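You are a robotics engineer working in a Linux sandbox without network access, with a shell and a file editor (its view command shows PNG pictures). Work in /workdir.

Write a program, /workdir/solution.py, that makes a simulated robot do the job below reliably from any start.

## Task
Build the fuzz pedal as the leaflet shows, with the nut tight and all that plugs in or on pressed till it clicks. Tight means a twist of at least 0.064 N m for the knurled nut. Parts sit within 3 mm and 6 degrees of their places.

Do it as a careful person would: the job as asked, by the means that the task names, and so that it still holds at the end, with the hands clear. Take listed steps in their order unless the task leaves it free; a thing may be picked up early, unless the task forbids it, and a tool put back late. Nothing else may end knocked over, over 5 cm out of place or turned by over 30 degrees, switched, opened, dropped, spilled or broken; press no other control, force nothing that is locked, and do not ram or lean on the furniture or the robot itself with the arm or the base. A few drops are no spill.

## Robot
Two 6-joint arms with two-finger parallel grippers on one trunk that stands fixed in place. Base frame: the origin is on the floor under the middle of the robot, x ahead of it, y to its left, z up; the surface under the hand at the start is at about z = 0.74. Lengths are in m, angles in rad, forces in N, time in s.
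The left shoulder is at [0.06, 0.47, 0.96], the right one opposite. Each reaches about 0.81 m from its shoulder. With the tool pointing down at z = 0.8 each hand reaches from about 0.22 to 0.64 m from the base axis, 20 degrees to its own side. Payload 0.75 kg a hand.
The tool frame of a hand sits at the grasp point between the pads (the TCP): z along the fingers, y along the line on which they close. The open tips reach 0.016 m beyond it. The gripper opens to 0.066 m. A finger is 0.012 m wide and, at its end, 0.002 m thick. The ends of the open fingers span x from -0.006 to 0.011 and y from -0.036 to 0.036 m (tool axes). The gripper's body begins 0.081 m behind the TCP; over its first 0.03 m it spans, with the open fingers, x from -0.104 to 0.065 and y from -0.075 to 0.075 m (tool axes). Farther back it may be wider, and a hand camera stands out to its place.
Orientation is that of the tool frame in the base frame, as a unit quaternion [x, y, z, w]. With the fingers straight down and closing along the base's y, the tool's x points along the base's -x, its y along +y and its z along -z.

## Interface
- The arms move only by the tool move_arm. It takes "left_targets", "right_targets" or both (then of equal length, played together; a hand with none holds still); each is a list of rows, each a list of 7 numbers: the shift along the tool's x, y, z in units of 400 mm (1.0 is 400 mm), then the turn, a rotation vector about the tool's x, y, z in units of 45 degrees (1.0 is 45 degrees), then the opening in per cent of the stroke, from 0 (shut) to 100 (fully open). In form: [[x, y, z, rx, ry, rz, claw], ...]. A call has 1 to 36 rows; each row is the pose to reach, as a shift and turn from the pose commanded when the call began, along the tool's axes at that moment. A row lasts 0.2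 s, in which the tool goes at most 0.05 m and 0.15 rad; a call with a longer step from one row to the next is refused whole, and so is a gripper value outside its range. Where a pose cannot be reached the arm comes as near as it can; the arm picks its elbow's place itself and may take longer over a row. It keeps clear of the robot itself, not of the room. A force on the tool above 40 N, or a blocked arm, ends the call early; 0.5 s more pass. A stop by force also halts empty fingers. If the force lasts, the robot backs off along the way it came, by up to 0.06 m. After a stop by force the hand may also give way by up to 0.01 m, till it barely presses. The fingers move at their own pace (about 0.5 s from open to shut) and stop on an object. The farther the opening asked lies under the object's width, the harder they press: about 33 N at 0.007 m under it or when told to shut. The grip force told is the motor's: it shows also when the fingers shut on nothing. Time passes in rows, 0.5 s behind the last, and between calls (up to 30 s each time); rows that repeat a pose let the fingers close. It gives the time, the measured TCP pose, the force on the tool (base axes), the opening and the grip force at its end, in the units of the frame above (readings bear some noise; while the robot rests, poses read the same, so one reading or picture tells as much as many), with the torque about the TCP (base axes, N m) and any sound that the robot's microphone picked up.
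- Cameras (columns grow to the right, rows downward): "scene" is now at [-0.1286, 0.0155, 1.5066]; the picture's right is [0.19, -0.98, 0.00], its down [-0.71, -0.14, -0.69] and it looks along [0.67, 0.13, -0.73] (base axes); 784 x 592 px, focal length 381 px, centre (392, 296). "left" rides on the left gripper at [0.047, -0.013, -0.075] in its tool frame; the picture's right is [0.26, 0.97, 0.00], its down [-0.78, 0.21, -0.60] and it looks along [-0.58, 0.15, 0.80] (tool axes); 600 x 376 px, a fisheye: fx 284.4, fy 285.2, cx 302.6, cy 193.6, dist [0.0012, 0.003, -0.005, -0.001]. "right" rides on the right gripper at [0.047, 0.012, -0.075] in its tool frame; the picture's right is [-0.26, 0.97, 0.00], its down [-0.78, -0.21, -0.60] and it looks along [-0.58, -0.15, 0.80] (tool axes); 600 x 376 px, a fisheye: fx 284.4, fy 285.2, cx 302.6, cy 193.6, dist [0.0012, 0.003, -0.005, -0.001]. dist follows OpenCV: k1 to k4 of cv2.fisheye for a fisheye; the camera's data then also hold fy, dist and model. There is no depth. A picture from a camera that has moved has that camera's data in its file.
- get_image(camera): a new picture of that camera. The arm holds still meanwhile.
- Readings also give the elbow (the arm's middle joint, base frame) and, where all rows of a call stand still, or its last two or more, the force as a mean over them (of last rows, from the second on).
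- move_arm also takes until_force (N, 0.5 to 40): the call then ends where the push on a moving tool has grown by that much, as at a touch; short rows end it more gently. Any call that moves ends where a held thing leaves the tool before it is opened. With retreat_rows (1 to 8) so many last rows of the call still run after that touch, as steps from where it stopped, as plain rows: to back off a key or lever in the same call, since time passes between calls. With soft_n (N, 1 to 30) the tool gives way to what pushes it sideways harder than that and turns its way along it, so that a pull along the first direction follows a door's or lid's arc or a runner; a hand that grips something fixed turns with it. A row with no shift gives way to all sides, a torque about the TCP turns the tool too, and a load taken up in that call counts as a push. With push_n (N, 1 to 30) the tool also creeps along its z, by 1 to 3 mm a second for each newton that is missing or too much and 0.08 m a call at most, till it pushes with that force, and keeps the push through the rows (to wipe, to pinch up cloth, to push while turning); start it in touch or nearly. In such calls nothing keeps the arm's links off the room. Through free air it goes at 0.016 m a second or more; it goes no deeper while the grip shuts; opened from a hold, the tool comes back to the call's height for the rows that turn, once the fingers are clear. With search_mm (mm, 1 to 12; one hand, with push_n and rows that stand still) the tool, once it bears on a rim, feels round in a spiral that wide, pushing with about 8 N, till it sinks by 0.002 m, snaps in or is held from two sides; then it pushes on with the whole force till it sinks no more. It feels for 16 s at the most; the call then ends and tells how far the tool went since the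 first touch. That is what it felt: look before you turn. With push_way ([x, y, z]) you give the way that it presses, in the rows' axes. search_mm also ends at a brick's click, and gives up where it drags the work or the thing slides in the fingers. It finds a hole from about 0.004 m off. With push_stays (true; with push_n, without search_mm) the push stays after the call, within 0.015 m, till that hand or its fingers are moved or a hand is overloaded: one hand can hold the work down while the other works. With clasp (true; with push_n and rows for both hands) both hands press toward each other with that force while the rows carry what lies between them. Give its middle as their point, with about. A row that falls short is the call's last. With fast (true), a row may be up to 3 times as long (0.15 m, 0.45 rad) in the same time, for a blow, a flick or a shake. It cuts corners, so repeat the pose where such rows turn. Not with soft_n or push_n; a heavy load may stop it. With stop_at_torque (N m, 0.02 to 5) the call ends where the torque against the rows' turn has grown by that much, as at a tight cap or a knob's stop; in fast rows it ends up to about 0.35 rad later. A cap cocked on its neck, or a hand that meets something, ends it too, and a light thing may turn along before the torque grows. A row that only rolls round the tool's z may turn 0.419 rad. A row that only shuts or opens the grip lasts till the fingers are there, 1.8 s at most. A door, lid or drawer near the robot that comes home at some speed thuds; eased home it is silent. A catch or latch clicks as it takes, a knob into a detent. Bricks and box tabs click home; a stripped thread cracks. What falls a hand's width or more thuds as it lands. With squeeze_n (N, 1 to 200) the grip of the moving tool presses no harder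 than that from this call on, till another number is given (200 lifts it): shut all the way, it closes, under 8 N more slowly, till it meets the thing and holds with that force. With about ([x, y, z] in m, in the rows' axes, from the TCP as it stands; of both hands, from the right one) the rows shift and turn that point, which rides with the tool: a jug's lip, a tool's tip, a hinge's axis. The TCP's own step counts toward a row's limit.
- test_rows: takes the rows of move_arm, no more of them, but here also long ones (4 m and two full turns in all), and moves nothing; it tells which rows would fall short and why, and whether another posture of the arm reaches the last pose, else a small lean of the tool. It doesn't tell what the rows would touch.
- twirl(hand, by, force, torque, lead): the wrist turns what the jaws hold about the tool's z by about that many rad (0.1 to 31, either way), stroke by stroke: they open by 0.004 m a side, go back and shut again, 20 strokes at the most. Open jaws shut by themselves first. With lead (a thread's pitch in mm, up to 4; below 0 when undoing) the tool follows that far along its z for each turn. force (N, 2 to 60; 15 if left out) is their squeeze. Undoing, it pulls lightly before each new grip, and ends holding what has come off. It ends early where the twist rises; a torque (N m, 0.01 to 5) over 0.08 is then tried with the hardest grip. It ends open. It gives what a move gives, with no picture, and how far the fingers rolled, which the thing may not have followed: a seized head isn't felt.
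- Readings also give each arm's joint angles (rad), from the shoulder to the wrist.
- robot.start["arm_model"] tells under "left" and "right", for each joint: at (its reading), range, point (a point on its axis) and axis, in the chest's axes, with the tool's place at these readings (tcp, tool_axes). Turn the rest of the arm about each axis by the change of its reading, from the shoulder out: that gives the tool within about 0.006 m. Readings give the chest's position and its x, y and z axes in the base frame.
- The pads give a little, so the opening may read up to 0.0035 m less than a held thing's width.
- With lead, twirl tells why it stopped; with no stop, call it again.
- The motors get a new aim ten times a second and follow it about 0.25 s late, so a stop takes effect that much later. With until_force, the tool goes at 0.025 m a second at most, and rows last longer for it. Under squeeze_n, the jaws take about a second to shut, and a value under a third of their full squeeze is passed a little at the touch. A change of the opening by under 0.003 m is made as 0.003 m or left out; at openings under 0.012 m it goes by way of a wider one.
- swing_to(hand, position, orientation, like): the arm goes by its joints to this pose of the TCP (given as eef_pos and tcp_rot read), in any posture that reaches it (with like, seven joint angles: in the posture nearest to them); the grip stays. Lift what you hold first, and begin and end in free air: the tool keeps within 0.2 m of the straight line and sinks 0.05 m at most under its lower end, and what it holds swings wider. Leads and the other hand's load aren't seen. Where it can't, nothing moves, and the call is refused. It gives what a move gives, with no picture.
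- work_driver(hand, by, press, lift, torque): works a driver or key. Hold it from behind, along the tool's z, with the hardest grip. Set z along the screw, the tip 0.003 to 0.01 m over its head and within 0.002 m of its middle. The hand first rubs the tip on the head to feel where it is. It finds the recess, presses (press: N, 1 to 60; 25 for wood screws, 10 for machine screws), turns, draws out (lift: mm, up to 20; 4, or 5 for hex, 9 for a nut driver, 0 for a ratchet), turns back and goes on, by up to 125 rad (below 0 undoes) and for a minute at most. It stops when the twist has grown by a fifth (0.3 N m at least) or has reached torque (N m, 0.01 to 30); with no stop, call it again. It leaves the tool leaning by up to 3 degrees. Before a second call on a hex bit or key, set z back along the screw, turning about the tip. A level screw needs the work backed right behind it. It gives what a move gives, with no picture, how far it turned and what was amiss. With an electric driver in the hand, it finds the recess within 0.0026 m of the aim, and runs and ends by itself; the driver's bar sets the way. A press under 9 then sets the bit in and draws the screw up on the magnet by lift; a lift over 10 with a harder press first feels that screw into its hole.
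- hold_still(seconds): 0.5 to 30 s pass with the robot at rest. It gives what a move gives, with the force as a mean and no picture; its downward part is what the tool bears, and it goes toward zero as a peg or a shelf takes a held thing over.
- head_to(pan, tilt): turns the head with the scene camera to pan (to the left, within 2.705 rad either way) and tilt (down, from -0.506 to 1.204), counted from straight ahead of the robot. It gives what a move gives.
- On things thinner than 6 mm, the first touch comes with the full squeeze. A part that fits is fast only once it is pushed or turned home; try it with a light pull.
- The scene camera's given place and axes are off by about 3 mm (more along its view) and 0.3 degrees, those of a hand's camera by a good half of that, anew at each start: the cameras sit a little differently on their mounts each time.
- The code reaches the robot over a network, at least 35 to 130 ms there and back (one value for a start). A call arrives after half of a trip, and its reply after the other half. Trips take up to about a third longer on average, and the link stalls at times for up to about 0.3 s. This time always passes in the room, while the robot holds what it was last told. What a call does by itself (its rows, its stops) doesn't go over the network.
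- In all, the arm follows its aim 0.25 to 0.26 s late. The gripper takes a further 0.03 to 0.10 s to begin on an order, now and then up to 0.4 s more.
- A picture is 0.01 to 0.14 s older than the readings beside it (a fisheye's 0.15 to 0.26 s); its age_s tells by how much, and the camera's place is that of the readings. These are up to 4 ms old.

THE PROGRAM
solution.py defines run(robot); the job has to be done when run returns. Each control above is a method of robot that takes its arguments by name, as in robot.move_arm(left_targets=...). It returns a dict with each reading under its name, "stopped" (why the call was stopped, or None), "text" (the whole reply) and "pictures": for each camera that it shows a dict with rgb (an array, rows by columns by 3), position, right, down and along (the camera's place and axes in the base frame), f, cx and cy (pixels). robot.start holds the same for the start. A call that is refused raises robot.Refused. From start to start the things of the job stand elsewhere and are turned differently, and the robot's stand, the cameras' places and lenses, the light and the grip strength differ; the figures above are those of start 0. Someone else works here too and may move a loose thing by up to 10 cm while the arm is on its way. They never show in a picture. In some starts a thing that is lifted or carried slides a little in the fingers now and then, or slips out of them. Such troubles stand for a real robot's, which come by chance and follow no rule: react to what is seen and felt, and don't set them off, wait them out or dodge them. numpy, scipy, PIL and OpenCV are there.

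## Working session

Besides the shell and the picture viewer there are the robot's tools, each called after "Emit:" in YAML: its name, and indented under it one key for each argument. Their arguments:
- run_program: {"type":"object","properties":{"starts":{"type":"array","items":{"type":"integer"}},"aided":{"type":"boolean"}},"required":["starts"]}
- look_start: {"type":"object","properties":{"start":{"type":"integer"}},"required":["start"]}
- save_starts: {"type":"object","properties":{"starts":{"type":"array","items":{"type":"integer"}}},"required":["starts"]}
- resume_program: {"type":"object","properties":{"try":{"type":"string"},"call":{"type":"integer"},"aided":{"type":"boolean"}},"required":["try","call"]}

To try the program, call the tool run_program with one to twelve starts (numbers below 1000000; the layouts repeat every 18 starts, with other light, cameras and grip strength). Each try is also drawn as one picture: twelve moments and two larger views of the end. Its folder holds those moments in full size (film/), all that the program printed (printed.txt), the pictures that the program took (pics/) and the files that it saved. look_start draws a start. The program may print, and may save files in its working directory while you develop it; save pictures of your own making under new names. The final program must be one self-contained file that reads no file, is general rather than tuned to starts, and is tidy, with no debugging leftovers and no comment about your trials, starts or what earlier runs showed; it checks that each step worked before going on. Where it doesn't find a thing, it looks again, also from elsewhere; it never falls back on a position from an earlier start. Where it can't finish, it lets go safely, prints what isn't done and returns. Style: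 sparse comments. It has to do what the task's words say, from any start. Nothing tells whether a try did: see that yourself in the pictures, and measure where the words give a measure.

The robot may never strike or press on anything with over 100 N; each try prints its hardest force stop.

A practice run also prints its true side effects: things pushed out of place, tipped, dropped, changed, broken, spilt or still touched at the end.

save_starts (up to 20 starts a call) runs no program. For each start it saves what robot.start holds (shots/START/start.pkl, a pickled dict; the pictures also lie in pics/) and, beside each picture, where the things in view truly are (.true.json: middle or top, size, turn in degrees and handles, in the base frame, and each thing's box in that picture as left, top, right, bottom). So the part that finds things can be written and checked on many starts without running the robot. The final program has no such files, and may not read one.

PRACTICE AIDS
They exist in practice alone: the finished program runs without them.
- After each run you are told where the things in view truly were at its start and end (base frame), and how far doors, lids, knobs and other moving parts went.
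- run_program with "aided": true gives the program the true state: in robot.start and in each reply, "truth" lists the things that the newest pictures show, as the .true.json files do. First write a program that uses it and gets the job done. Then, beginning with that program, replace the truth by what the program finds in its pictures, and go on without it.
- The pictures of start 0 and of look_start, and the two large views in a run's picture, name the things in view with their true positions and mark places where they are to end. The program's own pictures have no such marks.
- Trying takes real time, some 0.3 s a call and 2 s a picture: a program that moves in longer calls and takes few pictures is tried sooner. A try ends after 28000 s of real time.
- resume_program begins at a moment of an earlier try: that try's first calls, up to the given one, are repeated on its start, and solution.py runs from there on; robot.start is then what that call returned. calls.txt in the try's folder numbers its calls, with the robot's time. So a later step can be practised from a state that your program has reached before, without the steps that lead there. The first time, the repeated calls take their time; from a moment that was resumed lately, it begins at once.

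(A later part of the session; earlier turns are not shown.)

Emit:
run_program:
  starts: [138,139,140,141,142,143,144,145,146,147,148,149]

```text
start 138: the program ran to its end; ended at 1604 s after 968 calls; force stops 0; side effects: none; picture: runs/068_start138/film.png
truly, at the start (base frame, m): pedal base middle [0.467, -0.162, 0.75], turned -88.0 degrees; pedal cover middle [0.492, -0.248, 0.755], turned -90.0 degrees; switch washer middle [0.46, -0.354, 0.754], turned -71.0 degrees; circuit board middle [0.477, -0.064, 0.756], turned -113.0 degrees; pedal battery middle [0.628, -0.105, 0.748], turned 50.0 degrees; transistor middle [0.398, 0.172, 0.745], turned 148.0 degrees; transistor middle [0.333, 0.132, 0.745], turned 168.0 degrees; white jack socket middle [0.574, -0.121, 0.747], turned 56.0 degrees; black jack socket middle [0.471, 0.159, 0.747], turned -50.0 degrees; red potentiometer middle [0.65, 0.124, 0.748], turned 19.0 degrees; yellow potentiometer middle [0.565, 0.083, 0.748], turned -156.0 degrees; blue potentiometer middle [0.477, 0.069, 0.748], turned -13.0 degrees; foot switch middle [0.34, 0.071, 0.748], turned -170.0 degrees; knurled nut middle [0.56, -0.422, 0.744], turned 158.0 degrees; red knob middle [0.326, -0.272, 0.748], turned 89.0 degrees; yellow knob middle [0.542, -0.306, 0.748], turned 157.0 degrees
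truly, at the end (base frame, m): pedal base middle [0.356, -0.076, 0.75], turned 179.0 degrees; pedal cover middle [0.356, -0.077, 0.76], turned 179.0 degrees; switch washer middle [0.357, -0.055, 0.776], turned -153.0 degrees; circuit board middle [0.356, -0.092, 0.757], turned 179.0 degrees; pedal battery middle [0.357, -0.022, 0.757], turned 179.0 degrees; transistor middle [0.338, -0.054, 0.763], turned 89.0 degrees; transistor middle [0.375, -0.055, 0.763], turned 90.0 degrees; white jack socket middle [0.372, -0.083, 0.764], turned 179.0 degrees; black jack socket middle [0.34, -0.082, 0.764], turned 179.0 degrees; red potentiometer middle [0.368, -0.131, 0.773], turned 89.0 degrees; yellow potentiometer middle [0.341, -0.13, 0.773], turned -92.0 degrees; blue potentiometer middle [0.356, -0.106, 0.773], turned 89.0 degrees; foot switch middle [0.356, -0.054, 0.777], turned 177.0 degrees; knurled nut middle [0.356, -0.054, 0.782], turned -138.0 degrees; red knob middle [0.368, -0.131, 0.785], turned -180.0 degrees; yellow knob middle [0.341, -0.13, 0.785], turned 177.0 degrees
fitted 17 unlatched 0 pops 5 tight True real 1315 cpu 150 mem 323

start 139: the program ran to its end; ended at 1568 s after 987 calls; force stops 0; side effects: none; picture: runs/068_start139/film.png
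truly, at the start (base frame, m): pedal base middle [0.398, -0.12, 0.75], turned -90.0 degrees; pedal cover middle [0.42, -0.22, 0.755], turned -95.0 degrees; switch washer middle [0.471, -0.315, 0.754], turned -87.0 degrees; circuit board middle [0.42, -0.043, 0.756], turned -88.0 degrees; pedal battery middle [0.396, 0.1, 0.748], turned -49.0 degrees; transistor middle [0.237, 0.093, 0.745], turned 95.0 degrees; transistor middle [0.212, -0.039, 0.745], turned 36.0 degrees; white jack socket middle [0.425, 0.016, 0.747], turned 12.0 degrees; black jack socket middle [0.522, -0.018, 0.747], turned 18.0 degrees; red potentiometer middle [0.327, 0.025, 0.748], turned 157.0 degrees; yellow potentiometer middle [0.329, 0.11, 0.748], turned -12.0 degrees; blue potentiometer middle [0.246, 0.129, 0.748], turned -165.0 degrees; foot switch middle [0.516, -0.134, 0.748], turned -76.0 degrees; knurled nut middle [0.393, -0.287, 0.744], turned -19.0 degrees; red knob middle [0.431, -0.403, 0.748], turned 140.0 degrees; yellow knob middle [0.529, -0.265, 0.748], turned -113.0 degrees
truly, at the end (base frame, m): pedal base middle [0.395, -0.12, 0.75], turned -89.0 degrees; pedal cover middle [0.395, -0.12, 0.76], turned -89.0 degrees; switch washer middle [0.373, -0.12, 0.776], turned 61.0 degrees; circuit board middle [0.41, -0.12, 0.757], turned -89.0 degrees; pedal battery middle [0.34, -0.121, 0.757], turned -89.0 degrees; transistor middle [0.373, -0.139, 0.763], turned 179.0 degrees; transistor middle [0.373, -0.102, 0.763], turned -180.0 degrees; white jack socket middle [0.401, -0.104, 0.764], turned -89.0 degrees; black jack socket middle [0.401, -0.136, 0.764], turned -89.0 degrees; red potentiometer middle [0.449, -0.106, 0.773], turned 90.0 degrees; blue potentiometer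 middle [0.425, -0.119, 0.773], turned 0.0 degrees; knurled nut middle [0.373, -0.12, 0.782], turned -68.0 degrees; red knob middle [0.449, -0.106, 0.785], turned -89.0 degrees; yellow knob middle [0.449, -0.132, 0.785], turned -88.0 degrees; blue knob middle [0.425, -0.119, 0.785], turned -90.0 degrees; switch topper middle [0.373, -0.12, 0.797], turned -96.0 degrees
fitted 17 unlatched 0 pops 6 tight True real 1279 cpu 130 mem 325

start 140: the program ran to its end; ended at 1409 s after 930 calls; force stops 0; side effects: none; picture: runs/068_start140/film.png
truly, at the start (base frame, m): pedal base middle [0.448, -0.029, 0.75], turned -95.0 degrees; pedal cover middle [0.45, -0.141, 0.755], turned -92.0 degrees; switch washer middle [0.509, -0.262, 0.754], turned -95.0 degrees; circuit board middle [0.476, 0.102, 0.756], turned -90.0 degrees; pedal battery middle [0.286, 0.044, 0.748], turned -92.0 degrees; transistor middle [0.531, 0.194, 0.745], turned 131.0 degrees; white jack socket middle [0.515, 0.037, 0.747], turned -37.0 degrees; black jack socket middle [0.577, -0.106, 0.747], turned -117.0 degrees; red potentiometer middle [0.33, 0.216, 0.748], turned -110.0 degrees; yellow potentiometer middle [0.349, 0.061, 0.748], turned 174.0 degrees; blue potentiometer middle [0.38, 0.16, 0.748], turned -167.0 degrees; foot switch middle [0.337, -0.152, 0.748], turned -78.0 degrees; knurled nut middle [0.341, -0.257, 0.744], turned 126.0 degrees; red knob middle [0.453, -0.27, 0.748], turned -64.0 degrees; yellow knob middle [0.356, -0.205, 0.748], turned -82.0 degrees; blue knob middle [0.594, 0.069, 0.748], turned 138.0 degrees
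truly, at the end (base frame, m): pedal base middle [0.358, -0.05, 0.75], turned -94.0 degrees; pedal cover middle [0.358, -0.05, 0.76], turned -94.0 degrees; switch washer middle [0.336, -0.049, 0.776], turned -27.0 degrees; black jack socket middle [0.363, -0.067, 0.764], turned -94.0 degrees; red potentiometer middle [0.413, -0.04, 0.773], turned -4.0 degrees; yellow potentiometer middle [0.411, -0.067, 0.773], turned -4.0 degrees; knurled nut middle [0.336, -0.049, 0.782], turned 126.0 degrees; red knob middle [0.413, -0.04, 0.785], turned -92.0 degrees; yellow knob middle [0.411, -0.067, 0.785], turned -92.0 degrees; blue knob middle [0.388, -0.052, 0.785], turned -93.0 degrees; switch topper middle [0.336, -0.049, 0.797], turned -116.0 degrees; thumb nut middle [0.424, 0.602, 0.906], turned -90.0 degrees; black block middle [0.409, -0.463, 0.795], turned -90.0 degrees; guard cage middle [0.424, 0.67, 0.857], turned -90.0 degrees; red block middle [0.337, -0.535, 0.783], turned -86.0 degrees; red block middle [0.481, -0.463, 0.783], turned -92.0 degrees
fitted 17 unlatched 0 pops 6 tight True real 1211 cpu 118 mem 323

start 141: the program ran to its end; ended at 1538 s after 918 calls; force stops 0; side effects: none; picture: runs/068_start141/film.png
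truly, at the start (base frame, m): pedal base middle [0.287, -0.105, 0.75], turned 5.0 degrees; pedal cover middle [0.47, -0.148, 0.755], turned -91.0 degrees; switch washer middle [0.523, -0.236, 0.754], turned -73.0 degrees; circuit board middle [0.489, 0.093, 0.756], turned -98.0 degrees; pedal battery middle [0.416, 0.231, 0.748], turned 29.0 degrees; transistor middle [0.333, 0.167, 0.745], turned -110.0 degrees; transistor middle [0.446, -0.058, 0.745], turned -61.0 degrees; white jack socket middle [0.262, 0.092, 0.747], turned -18.0 degrees; black jack socket middle [0.494, 0.171, 0.747], turned 3.0 degrees; red potentiometer middle [0.579, 0.142, 0.748], turned 71.0 degrees; yellow potentiometer middle [0.433, 0.013, 0.748], turned -177.0 degrees; blue potentiometer middle [0.348, 0.078, 0.748], turned -52.0 degrees; foot switch middle [0.511, 0.239, 0.748], turned 83.0 degrees; knurled nut middle [0.549, -0.309, 0.744], turned 135.0 degrees; red knob middle [0.38, -0.076, 0.748], turned -177.0 degrees; yellow knob middle [0.435, -0.306, 0.748], turned -178.0 degrees
truly, at the end (base frame, m): pedal base middle [0.309, -0.096, 0.75], turned 1.0 degrees; pedal cover middle [0.308, -0.096, 0.76], turned 1.0 degrees; switch washer middle [0.309, -0.118, 0.776], turned 160.0 degrees; foot switch middle [0.309, -0.118, 0.777], turned 89.0 degrees; knurled nut middle [0.309, -0.118, 0.782], turned 174.0 degrees; red knob middle [0.295, -0.042, 0.785], turned 0.0 degrees; yellow knob middle [0.322, -0.042, 0.785], turned 1.0 degrees; blue knob middle [0.308, -0.066, 0.785], turned 1.0 degrees; switch topper middle [0.309, -0.118, 0.797], turned 163.0 degrees; thumb nut middle [0.424, 0.602, 0.906], turned -90.0 degrees; black block middle [0.409, -0.463, 0.795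], turned -90.0 degrees; guard cage middle [0.424, 0.67, 0.857], turned -90.0 degrees; red block middle [0.337, -0.535, 0.783], turned -86.0 degrees; teal block middle [0.409, -0.535, 0.77], turned -94.0 degrees; red block middle [0.481, -0.463, 0.783], turned -92.0 degrees; yellow block middle [0.337, -0.463, 0.758], turned -89.0 degrees
fitted 17 unlatched 0 pops 2 tight True real 1235 cpu 126 mem 323

start 142: the program ran to its end; ended at 1723 s after 997 calls; force stops 1, the hardest at 40 N; side effects: none; picture: runs/068_start142/film.png
truly, at the start (base frame, m): pedal base middle [0.442, -0.09, 0.75], turned -90.0 degrees; pedal cover middle [0.44, -0.18, 0.755], turned -81.0 degrees; switch washer middle [0.491, -0.258, 0.754], turned -85.0 degrees; circuit board middle [0.433, 0.014, 0.756], turned -110.0 degrees; pedal battery middle [0.279, -0.038, 0.748], turned 138.0 degrees; transistor middle [0.475, 0.175, 0.745], turned -37.0 degrees; transistor middle [0.534, 0.142, 0.745], turned 10.0 degrees; white jack socket middle [0.319, 0.076, 0.747], turned 12.0 degrees; black jack socket middle [0.371, 0.168, 0.747], turned 139.0 degrees; red potentiometer middle [0.563, -0.042, 0.748], turned 34.0 degrees; yellow potentiometer middle [0.426, 0.105, 0.748], turned 38.0 degrees; blue potentiometer middle [0.558, 0.035, 0.748], turned -69.0 degrees; foot switch middle [0.567, 0.222, 0.748], turned -1.0 degrees; knurled nut middle [0.371, -0.267, 0.744], turned -155.0 degrees; red knob middle [0.5, -0.323, 0.748], turned 142.0 degrees; yellow knob middle [0.549, -0.151, 0.748], turned -51.0 degrees
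truly, at the end (base frame, m): pedal base middle [0.353, -0.088, 0.75], turned -61.0 degrees; pedal cover middle [0.352, -0.088, 0.76], turned -62.0 degrees; switch washer middle [0.333, -0.098, 0.776], turned -60.0 degrees; circuit board middle [0.366, -0.081, 0.757], turned -62.0 degrees; white jack socket middle [0.35, -0.071, 0.764], turned -62.0 degrees; black jack socket middle [0.365, -0.099, 0.764], turned -62.0 degrees; red potentiometer middle [0.394, -0.051, 0.773], turned -152.0 degrees; yellow potentiometer middle [0.407, -0.075, 0.773], turned 28.0 degrees; blue potentiometer middle [0.379, -0.074, 0.773], turned -152.0 degrees; foot switch middle [0.333, -0.099, 0.777], turned 26.0 degrees; knurled nut middle [0.333, -0.099, 0.782], turned -94.0 degrees; red knob middle [0.394, -0.051, 0.785], turned -62.0 degrees; yellow knob middle [0.407, -0.075, 0.785], turned -60.0 degrees; blue knob middle [0.379, -0.074, 0.785], turned -60.0 degrees; switch topper middle [0.333, -0.099, 0.797], turned 81.0 degrees; thumb nut middle [0.424, 0.552, 0.906], turned -90.0 degrees
fitted 17 unlatched 0 pops 6 tight True real 1387 cpu 164 mem 318

start 143: the program ran to its end; ended at 1568 s after 907 calls; force stops 1, the hardest at 40 N; side effects: none; picture: runs/068_start143/film.png
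truly, at the start (base frame, m): pedal base middle [0.451, -0.074, 0.75], turned -87.0 degrees; pedal cover middle [0.457, -0.168, 0.755], turned -103.0 degrees; switch washer middle [0.479, -0.265, 0.754], turned -104.0 degrees; circuit board middle [0.404, 0.047, 0.756], turned -109.0 degrees; pedal battery middle [0.339, 0.192, 0.748], turned -31.0 degrees; transistor middle [0.256, 0.067, 0.745], turned 109.0 degrees; white jack socket middle [0.511, 0.062, 0.747], turned 24.0 degrees; black jack socket middle [0.451, 0.13, 0.747], turned 175.0 degrees; red potentiometer middle [0.503, 0.17, 0.748], turned 1.0 degrees; yellow potentiometer middle [0.271, 0.024, 0.748], turned 14.0 degrees; blue potentiometer middle [0.377, -0.261, 0.748], turned 55.0 degrees; foot switch middle [0.333, -0.034, 0.748], turned 96.0 degrees; knurled nut middle [0.451, -0.338, 0.744], turned 49.0 degrees; red knob middle [0.328, -0.334, 0.748], turned -97.0 degrees; yellow knob middle [0.561, -0.284, 0.748], turned 81.0 degrees; blue knob middle [0.262, -0.091, 0.748], turned 51.0 degrees
truly, at the end (base frame, m): pedal base middle [0.336, -0.086, 0.75], turned -32.0 degrees; pedal cover middle [0.335, -0.086, 0.76], turned -32.0 degrees; switch washer middle [0.324, -0.104, 0.776], turned 156.0 degrees; circuit board middle [0.344, -0.073, 0.757], turned -32.0 degrees; red potentiometer middle [0.353, -0.033, 0.773], turned 148.0 degrees; yellow potentiometer middle [0.376, -0.047, 0.773], turned 59.0 degrees; foot switch middle [0.324, -0.105, 0.777], turned -123.0 degrees; knurled nut middle [0.324, -0.105, 0.782], turned 82.0 degrees; red knob middle [0.353, -0.033, 0.785], turned -32.0 degrees; yellow knob middle [0.376, -0.047, 0.785], turned -32.0 degrees; blue knob middle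 [0.352, -0.061, 0.785], turned -32.0 degrees; switch topper middle [0.324, -0.105, 0.797], turned 133.0 degrees; thumb nut middle [0.424, 0.552, 0.906], turned -90.0 degrees; guard cage middle [0.424, 0.62, 0.857], turned -90.0 degrees; black block middle [0.409, -0.513, 0.795], turned -90.0 degrees; thumb nut middle [0.424, 0.688, 0.906], turned -90.0 degrees
fitted 17 unlatched 0 pops 4 tight True real 1398 cpu 220 mem 328

start 144: the program ran to its end; ended at 1474 s after 936 calls; force stops 0; side effects: none; picture: runs/068_start144/film.png
truly, at the start (base frame, m): pedal base middle [0.441, 0.007, 0.75], turned -79.0 degrees; pedal cover middle [0.431, -0.1, 0.755], turned -86.0 degrees; switch washer middle [0.564, -0.158, 0.754], turned -86.0 degrees; circuit board middle [0.467, 0.1, 0.756], turned -98.0 degrees; pedal battery middle [0.597, 0.282, 0.748], turned -66.0 degrees; transistor middle [0.553, 0.138, 0.745], turned -74.0 degrees; transistor middle [0.325, 0.175, 0.745], turned 33.0 degrees; white jack socket middle [0.444, 0.162, 0.747], turned -116.0 degrees; black jack socket middle [0.609, 0.182, 0.747], turned -76.0 degrees; red potentiometer middle [0.49, 0.297, 0.748], turned 168.0 degrees; yellow potentiometer middle [0.601, 0.013, 0.748], turned -77.0 degrees; blue potentiometer middle [0.442, 0.202, 0.748], turned 172.0 degrees; foot switch middle [0.288, 0.092, 0.748], turned 58.0 degrees; knurled nut middle [0.436, -0.19, 0.744], turned -104.0 degrees; red knob middle [0.567, -0.034, 0.748], turned 116.0 degrees; yellow knob middle [0.386, -0.247, 0.748], turned 43.0 degrees
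truly, at the end (base frame, m): pedal base middle [0.354, 0.046, 0.75], turned -179.0 degrees; pedal cover middle [0.354, 0.046, 0.76], turned -179.0 degrees; switch washer middle [0.354, 0.068, 0.776], turned -42.0 degrees; knurled nut middle [0.354, 0.068, 0.782], turned -4.0 degrees; red knob middle [0.369, -0.007, 0.785], turned -177.0 degrees; yellow knob middle [0.342, -0.008, 0.785], turned -179.0 degrees; blue knob middle [0.355, 0.016, 0.785], turned -179.0 degrees; switch topper middle [0.354, 0.068, 0.797], turned -105.0 degrees; thumb nut middle [0.424, 0.652, 0.906], turned -90.0 degrees; black block middle [0.409, -0.413, 0.795], turned -90.0 degrees; red block middle [0.337, -0.485, 0.783], turned -86.0 degrees; teal block middle [0.409, -0.485, 0.77], turned -94.0 degrees; yellow block middle [0.337, -0.413, 0.758], turned -89.0 degrees; red block middle [0.481, -0.413, 0.783], turned -92.0 degrees; guard cage middle [0.424, 0.72, 0.857], turned -90.0 degrees; scrap tray middle [0.377, 0.492, 0.755], turned -90.0 degrees
fitted 17 unlatched 0 pops 4 tight True real 1252 cpu 134 mem 329

start 145: the program ran to its end; ended at 1807 s after 1047 calls; force stops 0; side effects: none; picture: runs/068_start145/film.png
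truly, at the start (base frame, m): pedal base middle [0.369, -0.064, 0.75], turned -90.0 degrees; pedal cover middle [0.392, -0.198, 0.755], turned -90.0 degrees; switch washer middle [0.466, -0.275, 0.754], turned -110.0 degrees; circuit board middle [0.406, 0.058, 0.756], turned -73.0 degrees; pedal battery middle [0.333, 0.248, 0.748], turned -78.0 degrees; transistor middle [0.3, 0.181, 0.745], turned 29.0 degrees; transistor middle [0.249, -0.018, 0.745], turned -103.0 degrees; white jack socket middle [0.241, 0.078, 0.747], turned -86.0 degrees; black jack socket middle [0.499, -0.073, 0.747], turned 13.0 degrees; red potentiometer middle [0.431, 0.16, 0.748], turned 116.0 degrees; yellow potentiometer middle [0.572, 0.145, 0.748], turned 90.0 degrees; blue potentiometer middle [0.475, 0.24, 0.748], turned 72.0 degrees; foot switch middle [0.54, -0.125, 0.748], turned -112.0 degrees; knurled nut middle [0.529, 0.062, 0.744], turned 125.0 degrees; red knob middle [0.404, -0.264, 0.748], turned -80.0 degrees; yellow knob middle [0.557, -0.187, 0.748], turned 92.0 degrees
truly, at the end (base frame, m): pedal base middle [0.368, -0.067, 0.75], turned -90.0 degrees; pedal cover middle [0.368, -0.067, 0.76], turned -90.0 degrees; switch washer middle [0.346, -0.066, 0.776], turned 25.0 degrees; black jack socket middle [0.374, -0.083, 0.764], turned -89.0 degrees; red potentiometer middle [0.422, -0.053, 0.773], turned -90.0 degrees; yellow potentiometer middle [0.422, -0.08, 0.773], turned 1.0 degrees; blue potentiometer middle [0.398, -0.067, 0.773], turned -1.0 degrees; foot switch middle [0.346, -0.067, 0.777], turned -179.0 degrees; knurled nut middle [0.346, -0.067, 0.782], turned 158.0 degrees; red knob middle [0.422, -0.053, 0.785], turned -90.0 degrees; yellow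 knob middle [0.422, -0.08, 0.785], turned -90.0 degrees; blue knob middle [0.398, -0.067, 0.785], turned -89.0 degrees; switch topper middle [0.346, -0.067, 0.797], turned -67.0 degrees; thumb nut middle [0.374, 0.552, 0.906], turned -90.0 degrees; guard cage middle [0.374, 0.62, 0.857], turned -90.0 degrees; thumb nut middle [0.374, 0.688, 0.906], turned -90.0 degrees
fitted 17 unlatched 0 pops 4 tight True real 1436 cpu 175 mem 323

start 146: the program ran to its end; ended at 1632 s after 991 calls; force stops 0; side effects: none; picture: runs/068_start146/film.png
truly, at the start (base frame, m): pedal base middle [0.41, 0.088, 0.75], turned -97.0 degrees; pedal cover middle [0.442, 0.002, 0.755], turned -90.0 degrees; switch washer middle [0.517, -0.076, 0.754], turned -85.0 degrees; circuit board middle [0.442, 0.218, 0.756], turned -90.0 degrees; pedal battery middle [0.295, 0.263, 0.748], turned 41.0 degrees; transistor middle [0.649, 0.382, 0.745], turned -173.0 degrees; transistor middle [0.481, 0.151, 0.745], turned 4.0 degrees; white jack socket middle [0.523, 0.165, 0.747], turned 28.0 degrees; black jack socket middle [0.562, 0.289, 0.747], turned 143.0 degrees; red potentiometer middle [0.53, 0.107, 0.748], turned 93.0 degrees; yellow potentiometer middle [0.333, 0.191, 0.748], turned -122.0 degrees; blue potentiometer middle [0.575, 0.236, 0.748], turned 140.0 degrees; foot switch middle [0.273, 0.123, 0.748], turned -126.0 degrees; knurled nut middle [0.572, 0.168, 0.744], turned 102.0 degrees; red knob middle [0.399, -0.09, 0.748], turned -148.0 degrees; yellow knob middle [0.584, -0.048, 0.748], turned 79.0 degrees
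truly, at the end (base frame, m): pedal base middle [0.326, 0.06, 0.75], turned -15.0 degrees; pedal cover middle [0.326, 0.06, 0.76], turned -15.0 degrees; switch washer middle [0.32, 0.038, 0.776], turned -83.0 degrees; knurled nut middle [0.32, 0.039, 0.782], turned 31.0 degrees; red knob middle [0.327, 0.116, 0.785], turned -15.0 degrees; yellow knob middle [0.353, 0.108, 0.785], turned -17.0 degrees; blue knob middle [0.334, 0.089, 0.785], turned -16.0 degrees; switch topper middle [0.32, 0.039, 0.797], turned -136.0 degrees; red block middle [0.337, -0.385, 0.783], turned -86.0 degrees; teal block middle [0.409, -0.385, 0.77], turned -94.0 degrees; black block middle [0.409, -0.313, 0.795], turned -90.0 degrees; diffuser board middle [0.454, -0.54, 0.762], turned -90.0 degrees; thumb nut middle [0.424, 0.752, 0.906], turned -90.0 degrees; blown valve middle [0.517, 0.571, 0.786], turned -90.0 degrees; scrap tray middle [0.377, 0.592, 0.755], turned -90.0 degrees; yellow block middle [0.337, -0.313, 0.758], turned -89.0 degrees
fitted 17 unlatched 0 pops 5 tight True real 1384 cpu 166 mem 328

start 147: the program ran to its end; ended at 1515 s after 960 calls; force stops 0; side effects: none; picture: runs/068_start147/film.png
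truly, at the start (base frame, m): pedal base middle [0.354, -0.371, 0.75], turned -85.0 degrees; pedal cover middle [0.442, -0.117, 0.755], turned 133.0 degrees; switch washer middle [0.567, -0.172, 0.754], turned -71.0 degrees; circuit board middle [0.505, 0.053, 0.756], turned -94.0 degrees; pedal battery middle [0.392, 0.145, 0.748], turned 130.0 degrees; transistor middle [0.587, 0.007, 0.745], turned 156.0 degrees; transistor middle [0.341, -0.127, 0.745], turned 99.0 degrees; white jack socket middle [0.363, 0.044, 0.747], turned 169.0 degrees; black jack socket middle [0.385, 0.233, 0.747], turned 30.0 degrees; red potentiometer middle [0.468, 0.168, 0.748], turned -31.0 degrees; yellow potentiometer middle [0.292, 0.158, 0.748], turned -163.0 degrees; blue potentiometer middle [0.292, -0.12, 0.748], turned -71.0 degrees; foot switch middle [0.53, 0.183, 0.748], turned 77.0 degrees; knurled nut middle [0.532, -0.354, 0.744], turned 118.0 degrees; red knob middle [0.464, -0.351, 0.748], turned -158.0 degrees; yellow knob middle [0.53, -0.259, 0.748], turned -102.0 degrees
truly, at the end (base frame, m): pedal base middle [0.306, 0.064, 0.75], turned 180.0 degrees; pedal cover middle [0.307, 0.064, 0.76], turned 180.0 degrees; switch washer middle [0.307, 0.085, 0.776], turned -36.0 degrees; red potentiometer middle [0.319, 0.009, 0.773], turned 88.0 degrees; yellow potentiometer middle [0.292, 0.01, 0.773], turned 89.0 degrees; blue potentiometer middle [0.306, 0.034, 0.773], turned -91.0 degrees; foot switch middle [0.306, 0.086, 0.777], turned 178.0 degrees; knurled nut middle [0.306, 0.086, 0.782], turned -177.0 degrees; red knob middle [0.319, 0.009, 0.785], turned 180.0 degrees; yellow knob middle [0.292, 0.01, 0.785], turned -177.0 degrees; blue knob middle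 [0.306, 0.034, 0.785], turned 179.0 degrees; switch topper middle [0.306, 0.086, 0.797], turned 89.0 degrees; thumb nut middle [0.424, 0.552, 0.906], turned -90.0 degrees; guard cage middle [0.424, 0.62, 0.857], turned -90.0 degrees; valve shield middle [0.424, 0.62, 0.838], turned -90.0 degrees; black block middle [0.409, -0.513, 0.795], turned -90.0 degrees
fitted 17 unlatched 0 pops 1 tight True real 1345 cpu 166 mem 328

start 148: the program ran to its end; ended at 1647 s after 1009 calls; force stops 0; side effects: none; picture: runs/068_start148/film.png
truly, at the start (base frame, m): pedal base middle [0.444, -0.066, 0.75], turned -94.0 degrees; pedal cover middle [0.417, -0.171, 0.755], turned -89.0 degrees; switch washer middle [0.54, -0.268, 0.754], turned -100.0 degrees; circuit board middle [0.462, 0.056, 0.756], turned -85.0 degrees; pedal battery middle [0.605, -0.072, 0.748], turned 92.0 degrees; transistor middle [0.472, -0.006, 0.745], turned -82.0 degrees; transistor middle [0.592, 0.132, 0.745], turned -162.0 degrees; white jack socket middle [0.268, 0.071, 0.747], turned -168.0 degrees; black jack socket middle [0.459, 0.243, 0.747], turned 159.0 degrees; red potentiometer middle [0.297, -0.09, 0.748], turned 66.0 degrees; yellow potentiometer middle [0.493, 0.128, 0.748], turned -91.0 degrees; blue potentiometer middle [0.352, 0.189, 0.748], turned 126.0 degrees; foot switch middle [0.599, -0.142, 0.748], turned 2.0 degrees; knurled nut middle [0.296, -0.204, 0.744], turned 69.0 degrees; red knob middle [0.385, -0.284, 0.748], turned -82.0 degrees; yellow knob middle [0.433, -0.271, 0.748], turned -145.0 degrees
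truly, at the end (base frame, m): pedal base middle [0.343, -0.021, 0.75], turned -149.0 degrees; pedal cover middle [0.343, -0.02, 0.76], turned -148.0 degrees; switch washer middle [0.331, -0.002, 0.776], turned 26.0 degrees; circuit board middle [0.351, -0.034, 0.757], turned -149.0 degrees; pedal battery middle [0.315, 0.026, 0.757], turned -149.0 degrees; red potentiometer middle [0.383, -0.06, 0.773], turned 121.0 degrees; yellow potentiometer middle [0.36, -0.074, 0.773], turned -149.0 degrees; knurled nut middle [0.332, -0.002, 0.782], turned 120.0 degrees; red knob middle [0.383, -0.06, 0.785], turned -148.0 degrees; yellow knob middle [0.36, -0.074, 0.785], turned -149.0 degrees; blue knob middle [0.359, -0.046, 0.785], turned -148.0 degrees; switch topper middle [0.332, -0.002, 0.797], turned -3.0 degrees; thumb nut middle [0.424, 0.552, 0.906], turned -90.0 degrees; guard cage middle [0.424, 0.62, 0.857], turned -90.0 degrees; thumb nut middle [0.424, 0.688, 0.906], turned -90.0 degrees; valve shield middle [0.424, 0.62, 0.838], turned -90.0 degrees
fitted 17 unlatched 0 pops 3 tight True real 1368 cpu 155 mem 327

start 149: the program ran to its end; ended at 1573 s after 931 calls; force stops 0; side effects: none; picture: runs/068_start149/film.png
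truly, at the start (base frame, m): pedal base middle [0.379, 0.014, 0.75], turned -95.0 degrees; pedal cover middle [0.445, -0.077, 0.755], turned -91.0 degrees; switch washer middle [0.438, -0.179, 0.754], turned -89.0 degrees; circuit board middle [0.544, 0.091, 0.756], turned -67.0 degrees; pedal battery middle [0.426, 0.26, 0.748], turned 15.0 degrees; transistor middle [0.322, 0.18, 0.745], turned -62.0 degrees; transistor middle [0.599, 0.198, 0.745], turned -103.0 degrees; white jack socket middle [0.379, 0.161, 0.747], turned -46.0 degrees; black jack socket middle [0.539, 0.164, 0.747], turned -26.0 degrees; red potentiometer middle [0.346, -0.068, 0.748], turned -90.0 degrees; yellow potentiometer middle [0.269, 0.165, 0.748], turned -26.0 degrees; blue potentiometer middle [0.455, 0.367, 0.748], turned -1.0 degrees; foot switch middle [0.416, 0.153, 0.748], turned 92.0 degrees; knurled nut middle [0.574, -0.143, 0.744], turned -28.0 degrees; red knob middle [0.548, 0.02, 0.748], turned -177.0 degrees; yellow knob middle [0.381, -0.144, 0.748], turned 34.0 degrees
truly, at the end (base frame, m): pedal base middle [0.354, 0.069, 0.75], turned -137.0 degrees; pedal cover middle [0.353, 0.069, 0.76], turned -137.0 degrees; switch washer middle [0.338, 0.085, 0.776], turned -169.0 degrees; black jack socket middle [0.346, 0.054, 0.764], turned -138.0 degrees; knurled nut middle [0.339, 0.086, 0.782], turned 17.0 degrees; red knob middle [0.4, 0.039, 0.785], turned -140.0 degrees; yellow knob middle [0.38, 0.02, 0.785], turned -136.0 degrees; blue knob middle [0.374, 0.047, 0.785], turned -137.0 degrees; switch topper middle [0.339, 0.086, 0.797], turned -165.0 degrees; thumb nut middle [0.424, 0.652, 0.906], turned -90.0 degrees; red block middle [0.337, -0.485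, 0.783], turned -86.0 degrees; black block middle [0.409, -0.413, 0.795], turned -90.0 degrees; teal block middle [0.409, -0.485, 0.77], turned -94.0 degrees; yellow block middle [0.337, -0.413, 0.758], turned -89.0 degrees; red block middle [0.481, -0.413, 0.783], turned -92.0 degrees; blown valve middle [0.517, 0.471, 0.786], turned -90.0 degrees
fitted 17 unlatched 0 pops 4 tight True real 1244 cpu 127 mem 323
```

```bash
cd /workdir && grep -n "stopped" runs/068_start14[23]/log.txt | head -30; python3 dev/sm.py 068; ls src; wc src/*
```

```text
runs/068_start142/log.txt:122:   [200 move_arm] stops so far: 1, the hardest at 40 N | stopped in row 1 (right hand): the force on the tool passed its limit at 40 N (the readings are from after the stop); the commanded pose is now the measured one
runs/068_start142/log.txt:1239:   [917 move_arm] the right tool went since the first touch: [-0.0003, -0.0016, -0.01] | heard: pop | stops so far: 1, the hardest at 40 N | stopped in row 3 (right hand): it sank and bears again, or is held from two sides; the commanded pose is now the measured one
runs/068_start143/log.txt:73:   [139 move_arm] stopped in row 14 (right hand): the held thing left the tool; the commanded pose is now the measured one
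runs/068_start143/log.txt:74:Trouble with fitting the battery: stopped in row 14 (right hand): the held thing left the tool; the commanded pose is now the measured one
runs/068_start143/log.txt:155:   [227 move_arm] stops so far: 1, the hardest at 40 N | stopped in row 1 (right hand): the force on the tool passed its limit at 40 N (the readings are from after the stop); the commanded pose is now the measured one
068_start138 pre:T [stopped in row 8 (right hand): held ] ?Tp | battery:TpTEs | tr1:TpTpTEs | tr2:TpTpTEs | bjack:TpTEs | bpot:TpTpTEs | ypot:TpTEs | rpot:TpTpTEs | switch:TpTp [switch is not where it was] ?TpTEs | cover:TE | washer:TE | nut:TEPsPsPsP!s! 6.0 0.15,0.16,0.14,0.17 | bknob:TEPss | yknob:TS [yellow knob sits badly in finger] p?TEs@-4
068_start139 battery:TpTEs | board:TEEs | tr1:TpTpTE [transistor 1 does not go home] p?TpTEs | tr2:[transistor 2 is not where it was] ?TEs | bjack:TSSSEsP!s! | bpot:TpTpTEs | ypot:TpTEs | rpot:TpTEs | switch:TpTEs | cover:TE | washer:TEkkkk | nut:TEPsPsPsP!s! 6.0 0.17,0.16,0.18,0.15,0.18 | cap:TEPss | bknob:T [blue knob sits badly in fingers] p?TEs | yknob:TEEs
068_start140 pre:Tp | board:TSEs | tr1:TpTpTEs | tr2:TpTEs | bpot:TpTEs | ypot:TpTEs | rpot:TpTEs | switch:TpTEs | cover:TEE | washer:TEkkkk | nut:TEPsPsPsP!s! 6.0 0.06,0.16,0.14,0.2,0.19 | cap:Ps! | bknob:TpTEEfPss@-6@-3 | rknob:TEEfs
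068_start141 pre:Tp | battery:TpTEs | board:TEEs | tr1:TpTEs | tr2:TpTEs | bjack:TpTEs | wjack:TpTEs | bpot:TpTEs | ypot:TpTEs | rpot:TpTpTEs | switch:TpTpTEs | cover:TE | washer:TE | nut:TEPsP!s! 5.99 0.07,0.16,0.17,0.15,0.14 | bknob:TEEs | rknob:TEEs
068_start142 pre:?Tp | tr1:TpTpTEs | tr2:TpTpTEs | bjack:TpTEs | bpot:TpTpTEs | ypot:TpTEs | rpot:TpTpTEs | switch:TpTp [switch is not where it was] ?TEs | cover:TE | washer:TE | nut:TEPsPsPsPs! 5.99 0.1,0.19,0.19,0.2,0.19 | cap:TEEsPs! | bknob:TEEfEEPfss@4 | yknob:TEEs
068_start143 pre:TpTp | battery:TpTE [battery does not go home] p?T [stopped in row 14 (right hand): held] ?Tp?TEs | tr1:TpTpTEs | tr2:TpTEs | bpot:TpTEs | ypot:TpTEs | rpot:TpTEs | switch:TpTEsPs | cover:TE | washer:TE | nut:TEPsPsP!s! 6.0 0.15,0.19,0.17,0.28
068_start144 pre:?Tp | battery:TpTEs | tr1:TpTpTE [transistor 1 does not go home] p?TEs | tr2:TpTEs | bjack:TpTEs | bpot:TpTEs | ypot:TpTpTEs | rpot:TpTpTEs | switch:TpTEs | cover:TE | washer:TE | nut:TEPsPsPsP!s! 6.0 0.06,0.17,0.16,0.14,0.2 | rknob:Tp [red knob needs another grasp] TEEs
068_start145 battery:T [battery cannot be brought to its pla] p?TEs | tr1:TpTE [transistor 1 does not go home] p?TpTpTEs | tr2:TpTpTEs | wjack:TpTEs | bpot:TpTpTE [blue pot does not go home] p?TEs | ypot:TpTpTEs | rpot:TpTEs | switch:TpTEs | cover:TE | washer:TE | nut:TEPsPsPsP!s! 5.99 0.16,0.19,0.19,0.18 | bknob:TEEs@4 | rknob:TEEs
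068_start146 pre:Tp | tr1:TpTpTEs | tr2:TpTEsP!s! | bpot:TpTE [blue pot does not go home] p?TEs | ypot:TpTEs | rpot:TpTEs | switch:TpTpTEs | cover:T [cover is not in fingers] ?T*?T*?TE | washer:TE | nut:TEPsPsPsPs! 5.25 0.1,0.08,0.07,0.09,0.17 | cap:TpTEEfs | bknob:TEEs | yknob:TpTEs@-3 | rknob:TpTEEs
068_start147 pre:Tp | battery:TE [battery does not go home] p?T [stopped in row 12 (left hand): held ] ? [battery needs another grasp] Tp?TEs | board:TEEfs | tr1:TpTEs | tr2:TpTEs | bpot:TpTEs | ypot:TpTpTEEs | rpot:TpTEs | switch:TpTpTEs | cover:TE | washer:TE | nut:TEPs! 6.0 0.11,0.18,0.17,0.19,0.2 | cap:TEEfs | yknob:TEEfs | rknob:TEEfs
068_start148 pre:Tp | battery:TpTEs | tr1:TpTEs | tr2:TpTEs | bjack:TSSEs | bpot:TpTpTEs | ypot:TpTEs | rpot:TpTEs | switch:TpTpTEs | cover:TEEEEE | washer:TEkkkk | nut:TEP!s! 6.0 0.1,0.18,0.13,0.18,0.19 | cap:TEEPss | bknob:TEEfPss | rknob:TEEs
068_start149 pre:Tp | board:TESEs | tr1:TpT [transistor 1 sits badly in finge] p?TEs | tr2:TpTpTEs | bpot:TpTpTEs | ypot:TpTEs | rpot:TpTEs | switch:TpTEs | cover:TpTE | washer:TE | nut:TEPsPsPsP!s! 6.0 0.17,0.19,0.21,0.21 | cap:TSEs | bknob:TEEs | rknob:TpTEs
a_geom.py
b_model.py
c_parts.py
d_vision.py
e_fit.py
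f_arm.py
g_find.py
h_plan.py
i_moves.py
j_job.py
   114    373   2722 src/a_geom.py
   175   1093   8220 src/b_model.py
   185   1491  10828 src/c_parts.py
   198   1387  10975 src/d_vision.py
   101    597   4726 src/e_fit.py
   253   1425  11948 src/f_arm.py
   416   2922  23329 src/g_find.py
   112    584   5191 src/h_plan.py
   298   2232  17612 src/i_moves.py
   700   3955  35366 src/j_job.py
  2552  16059 130917 total
```

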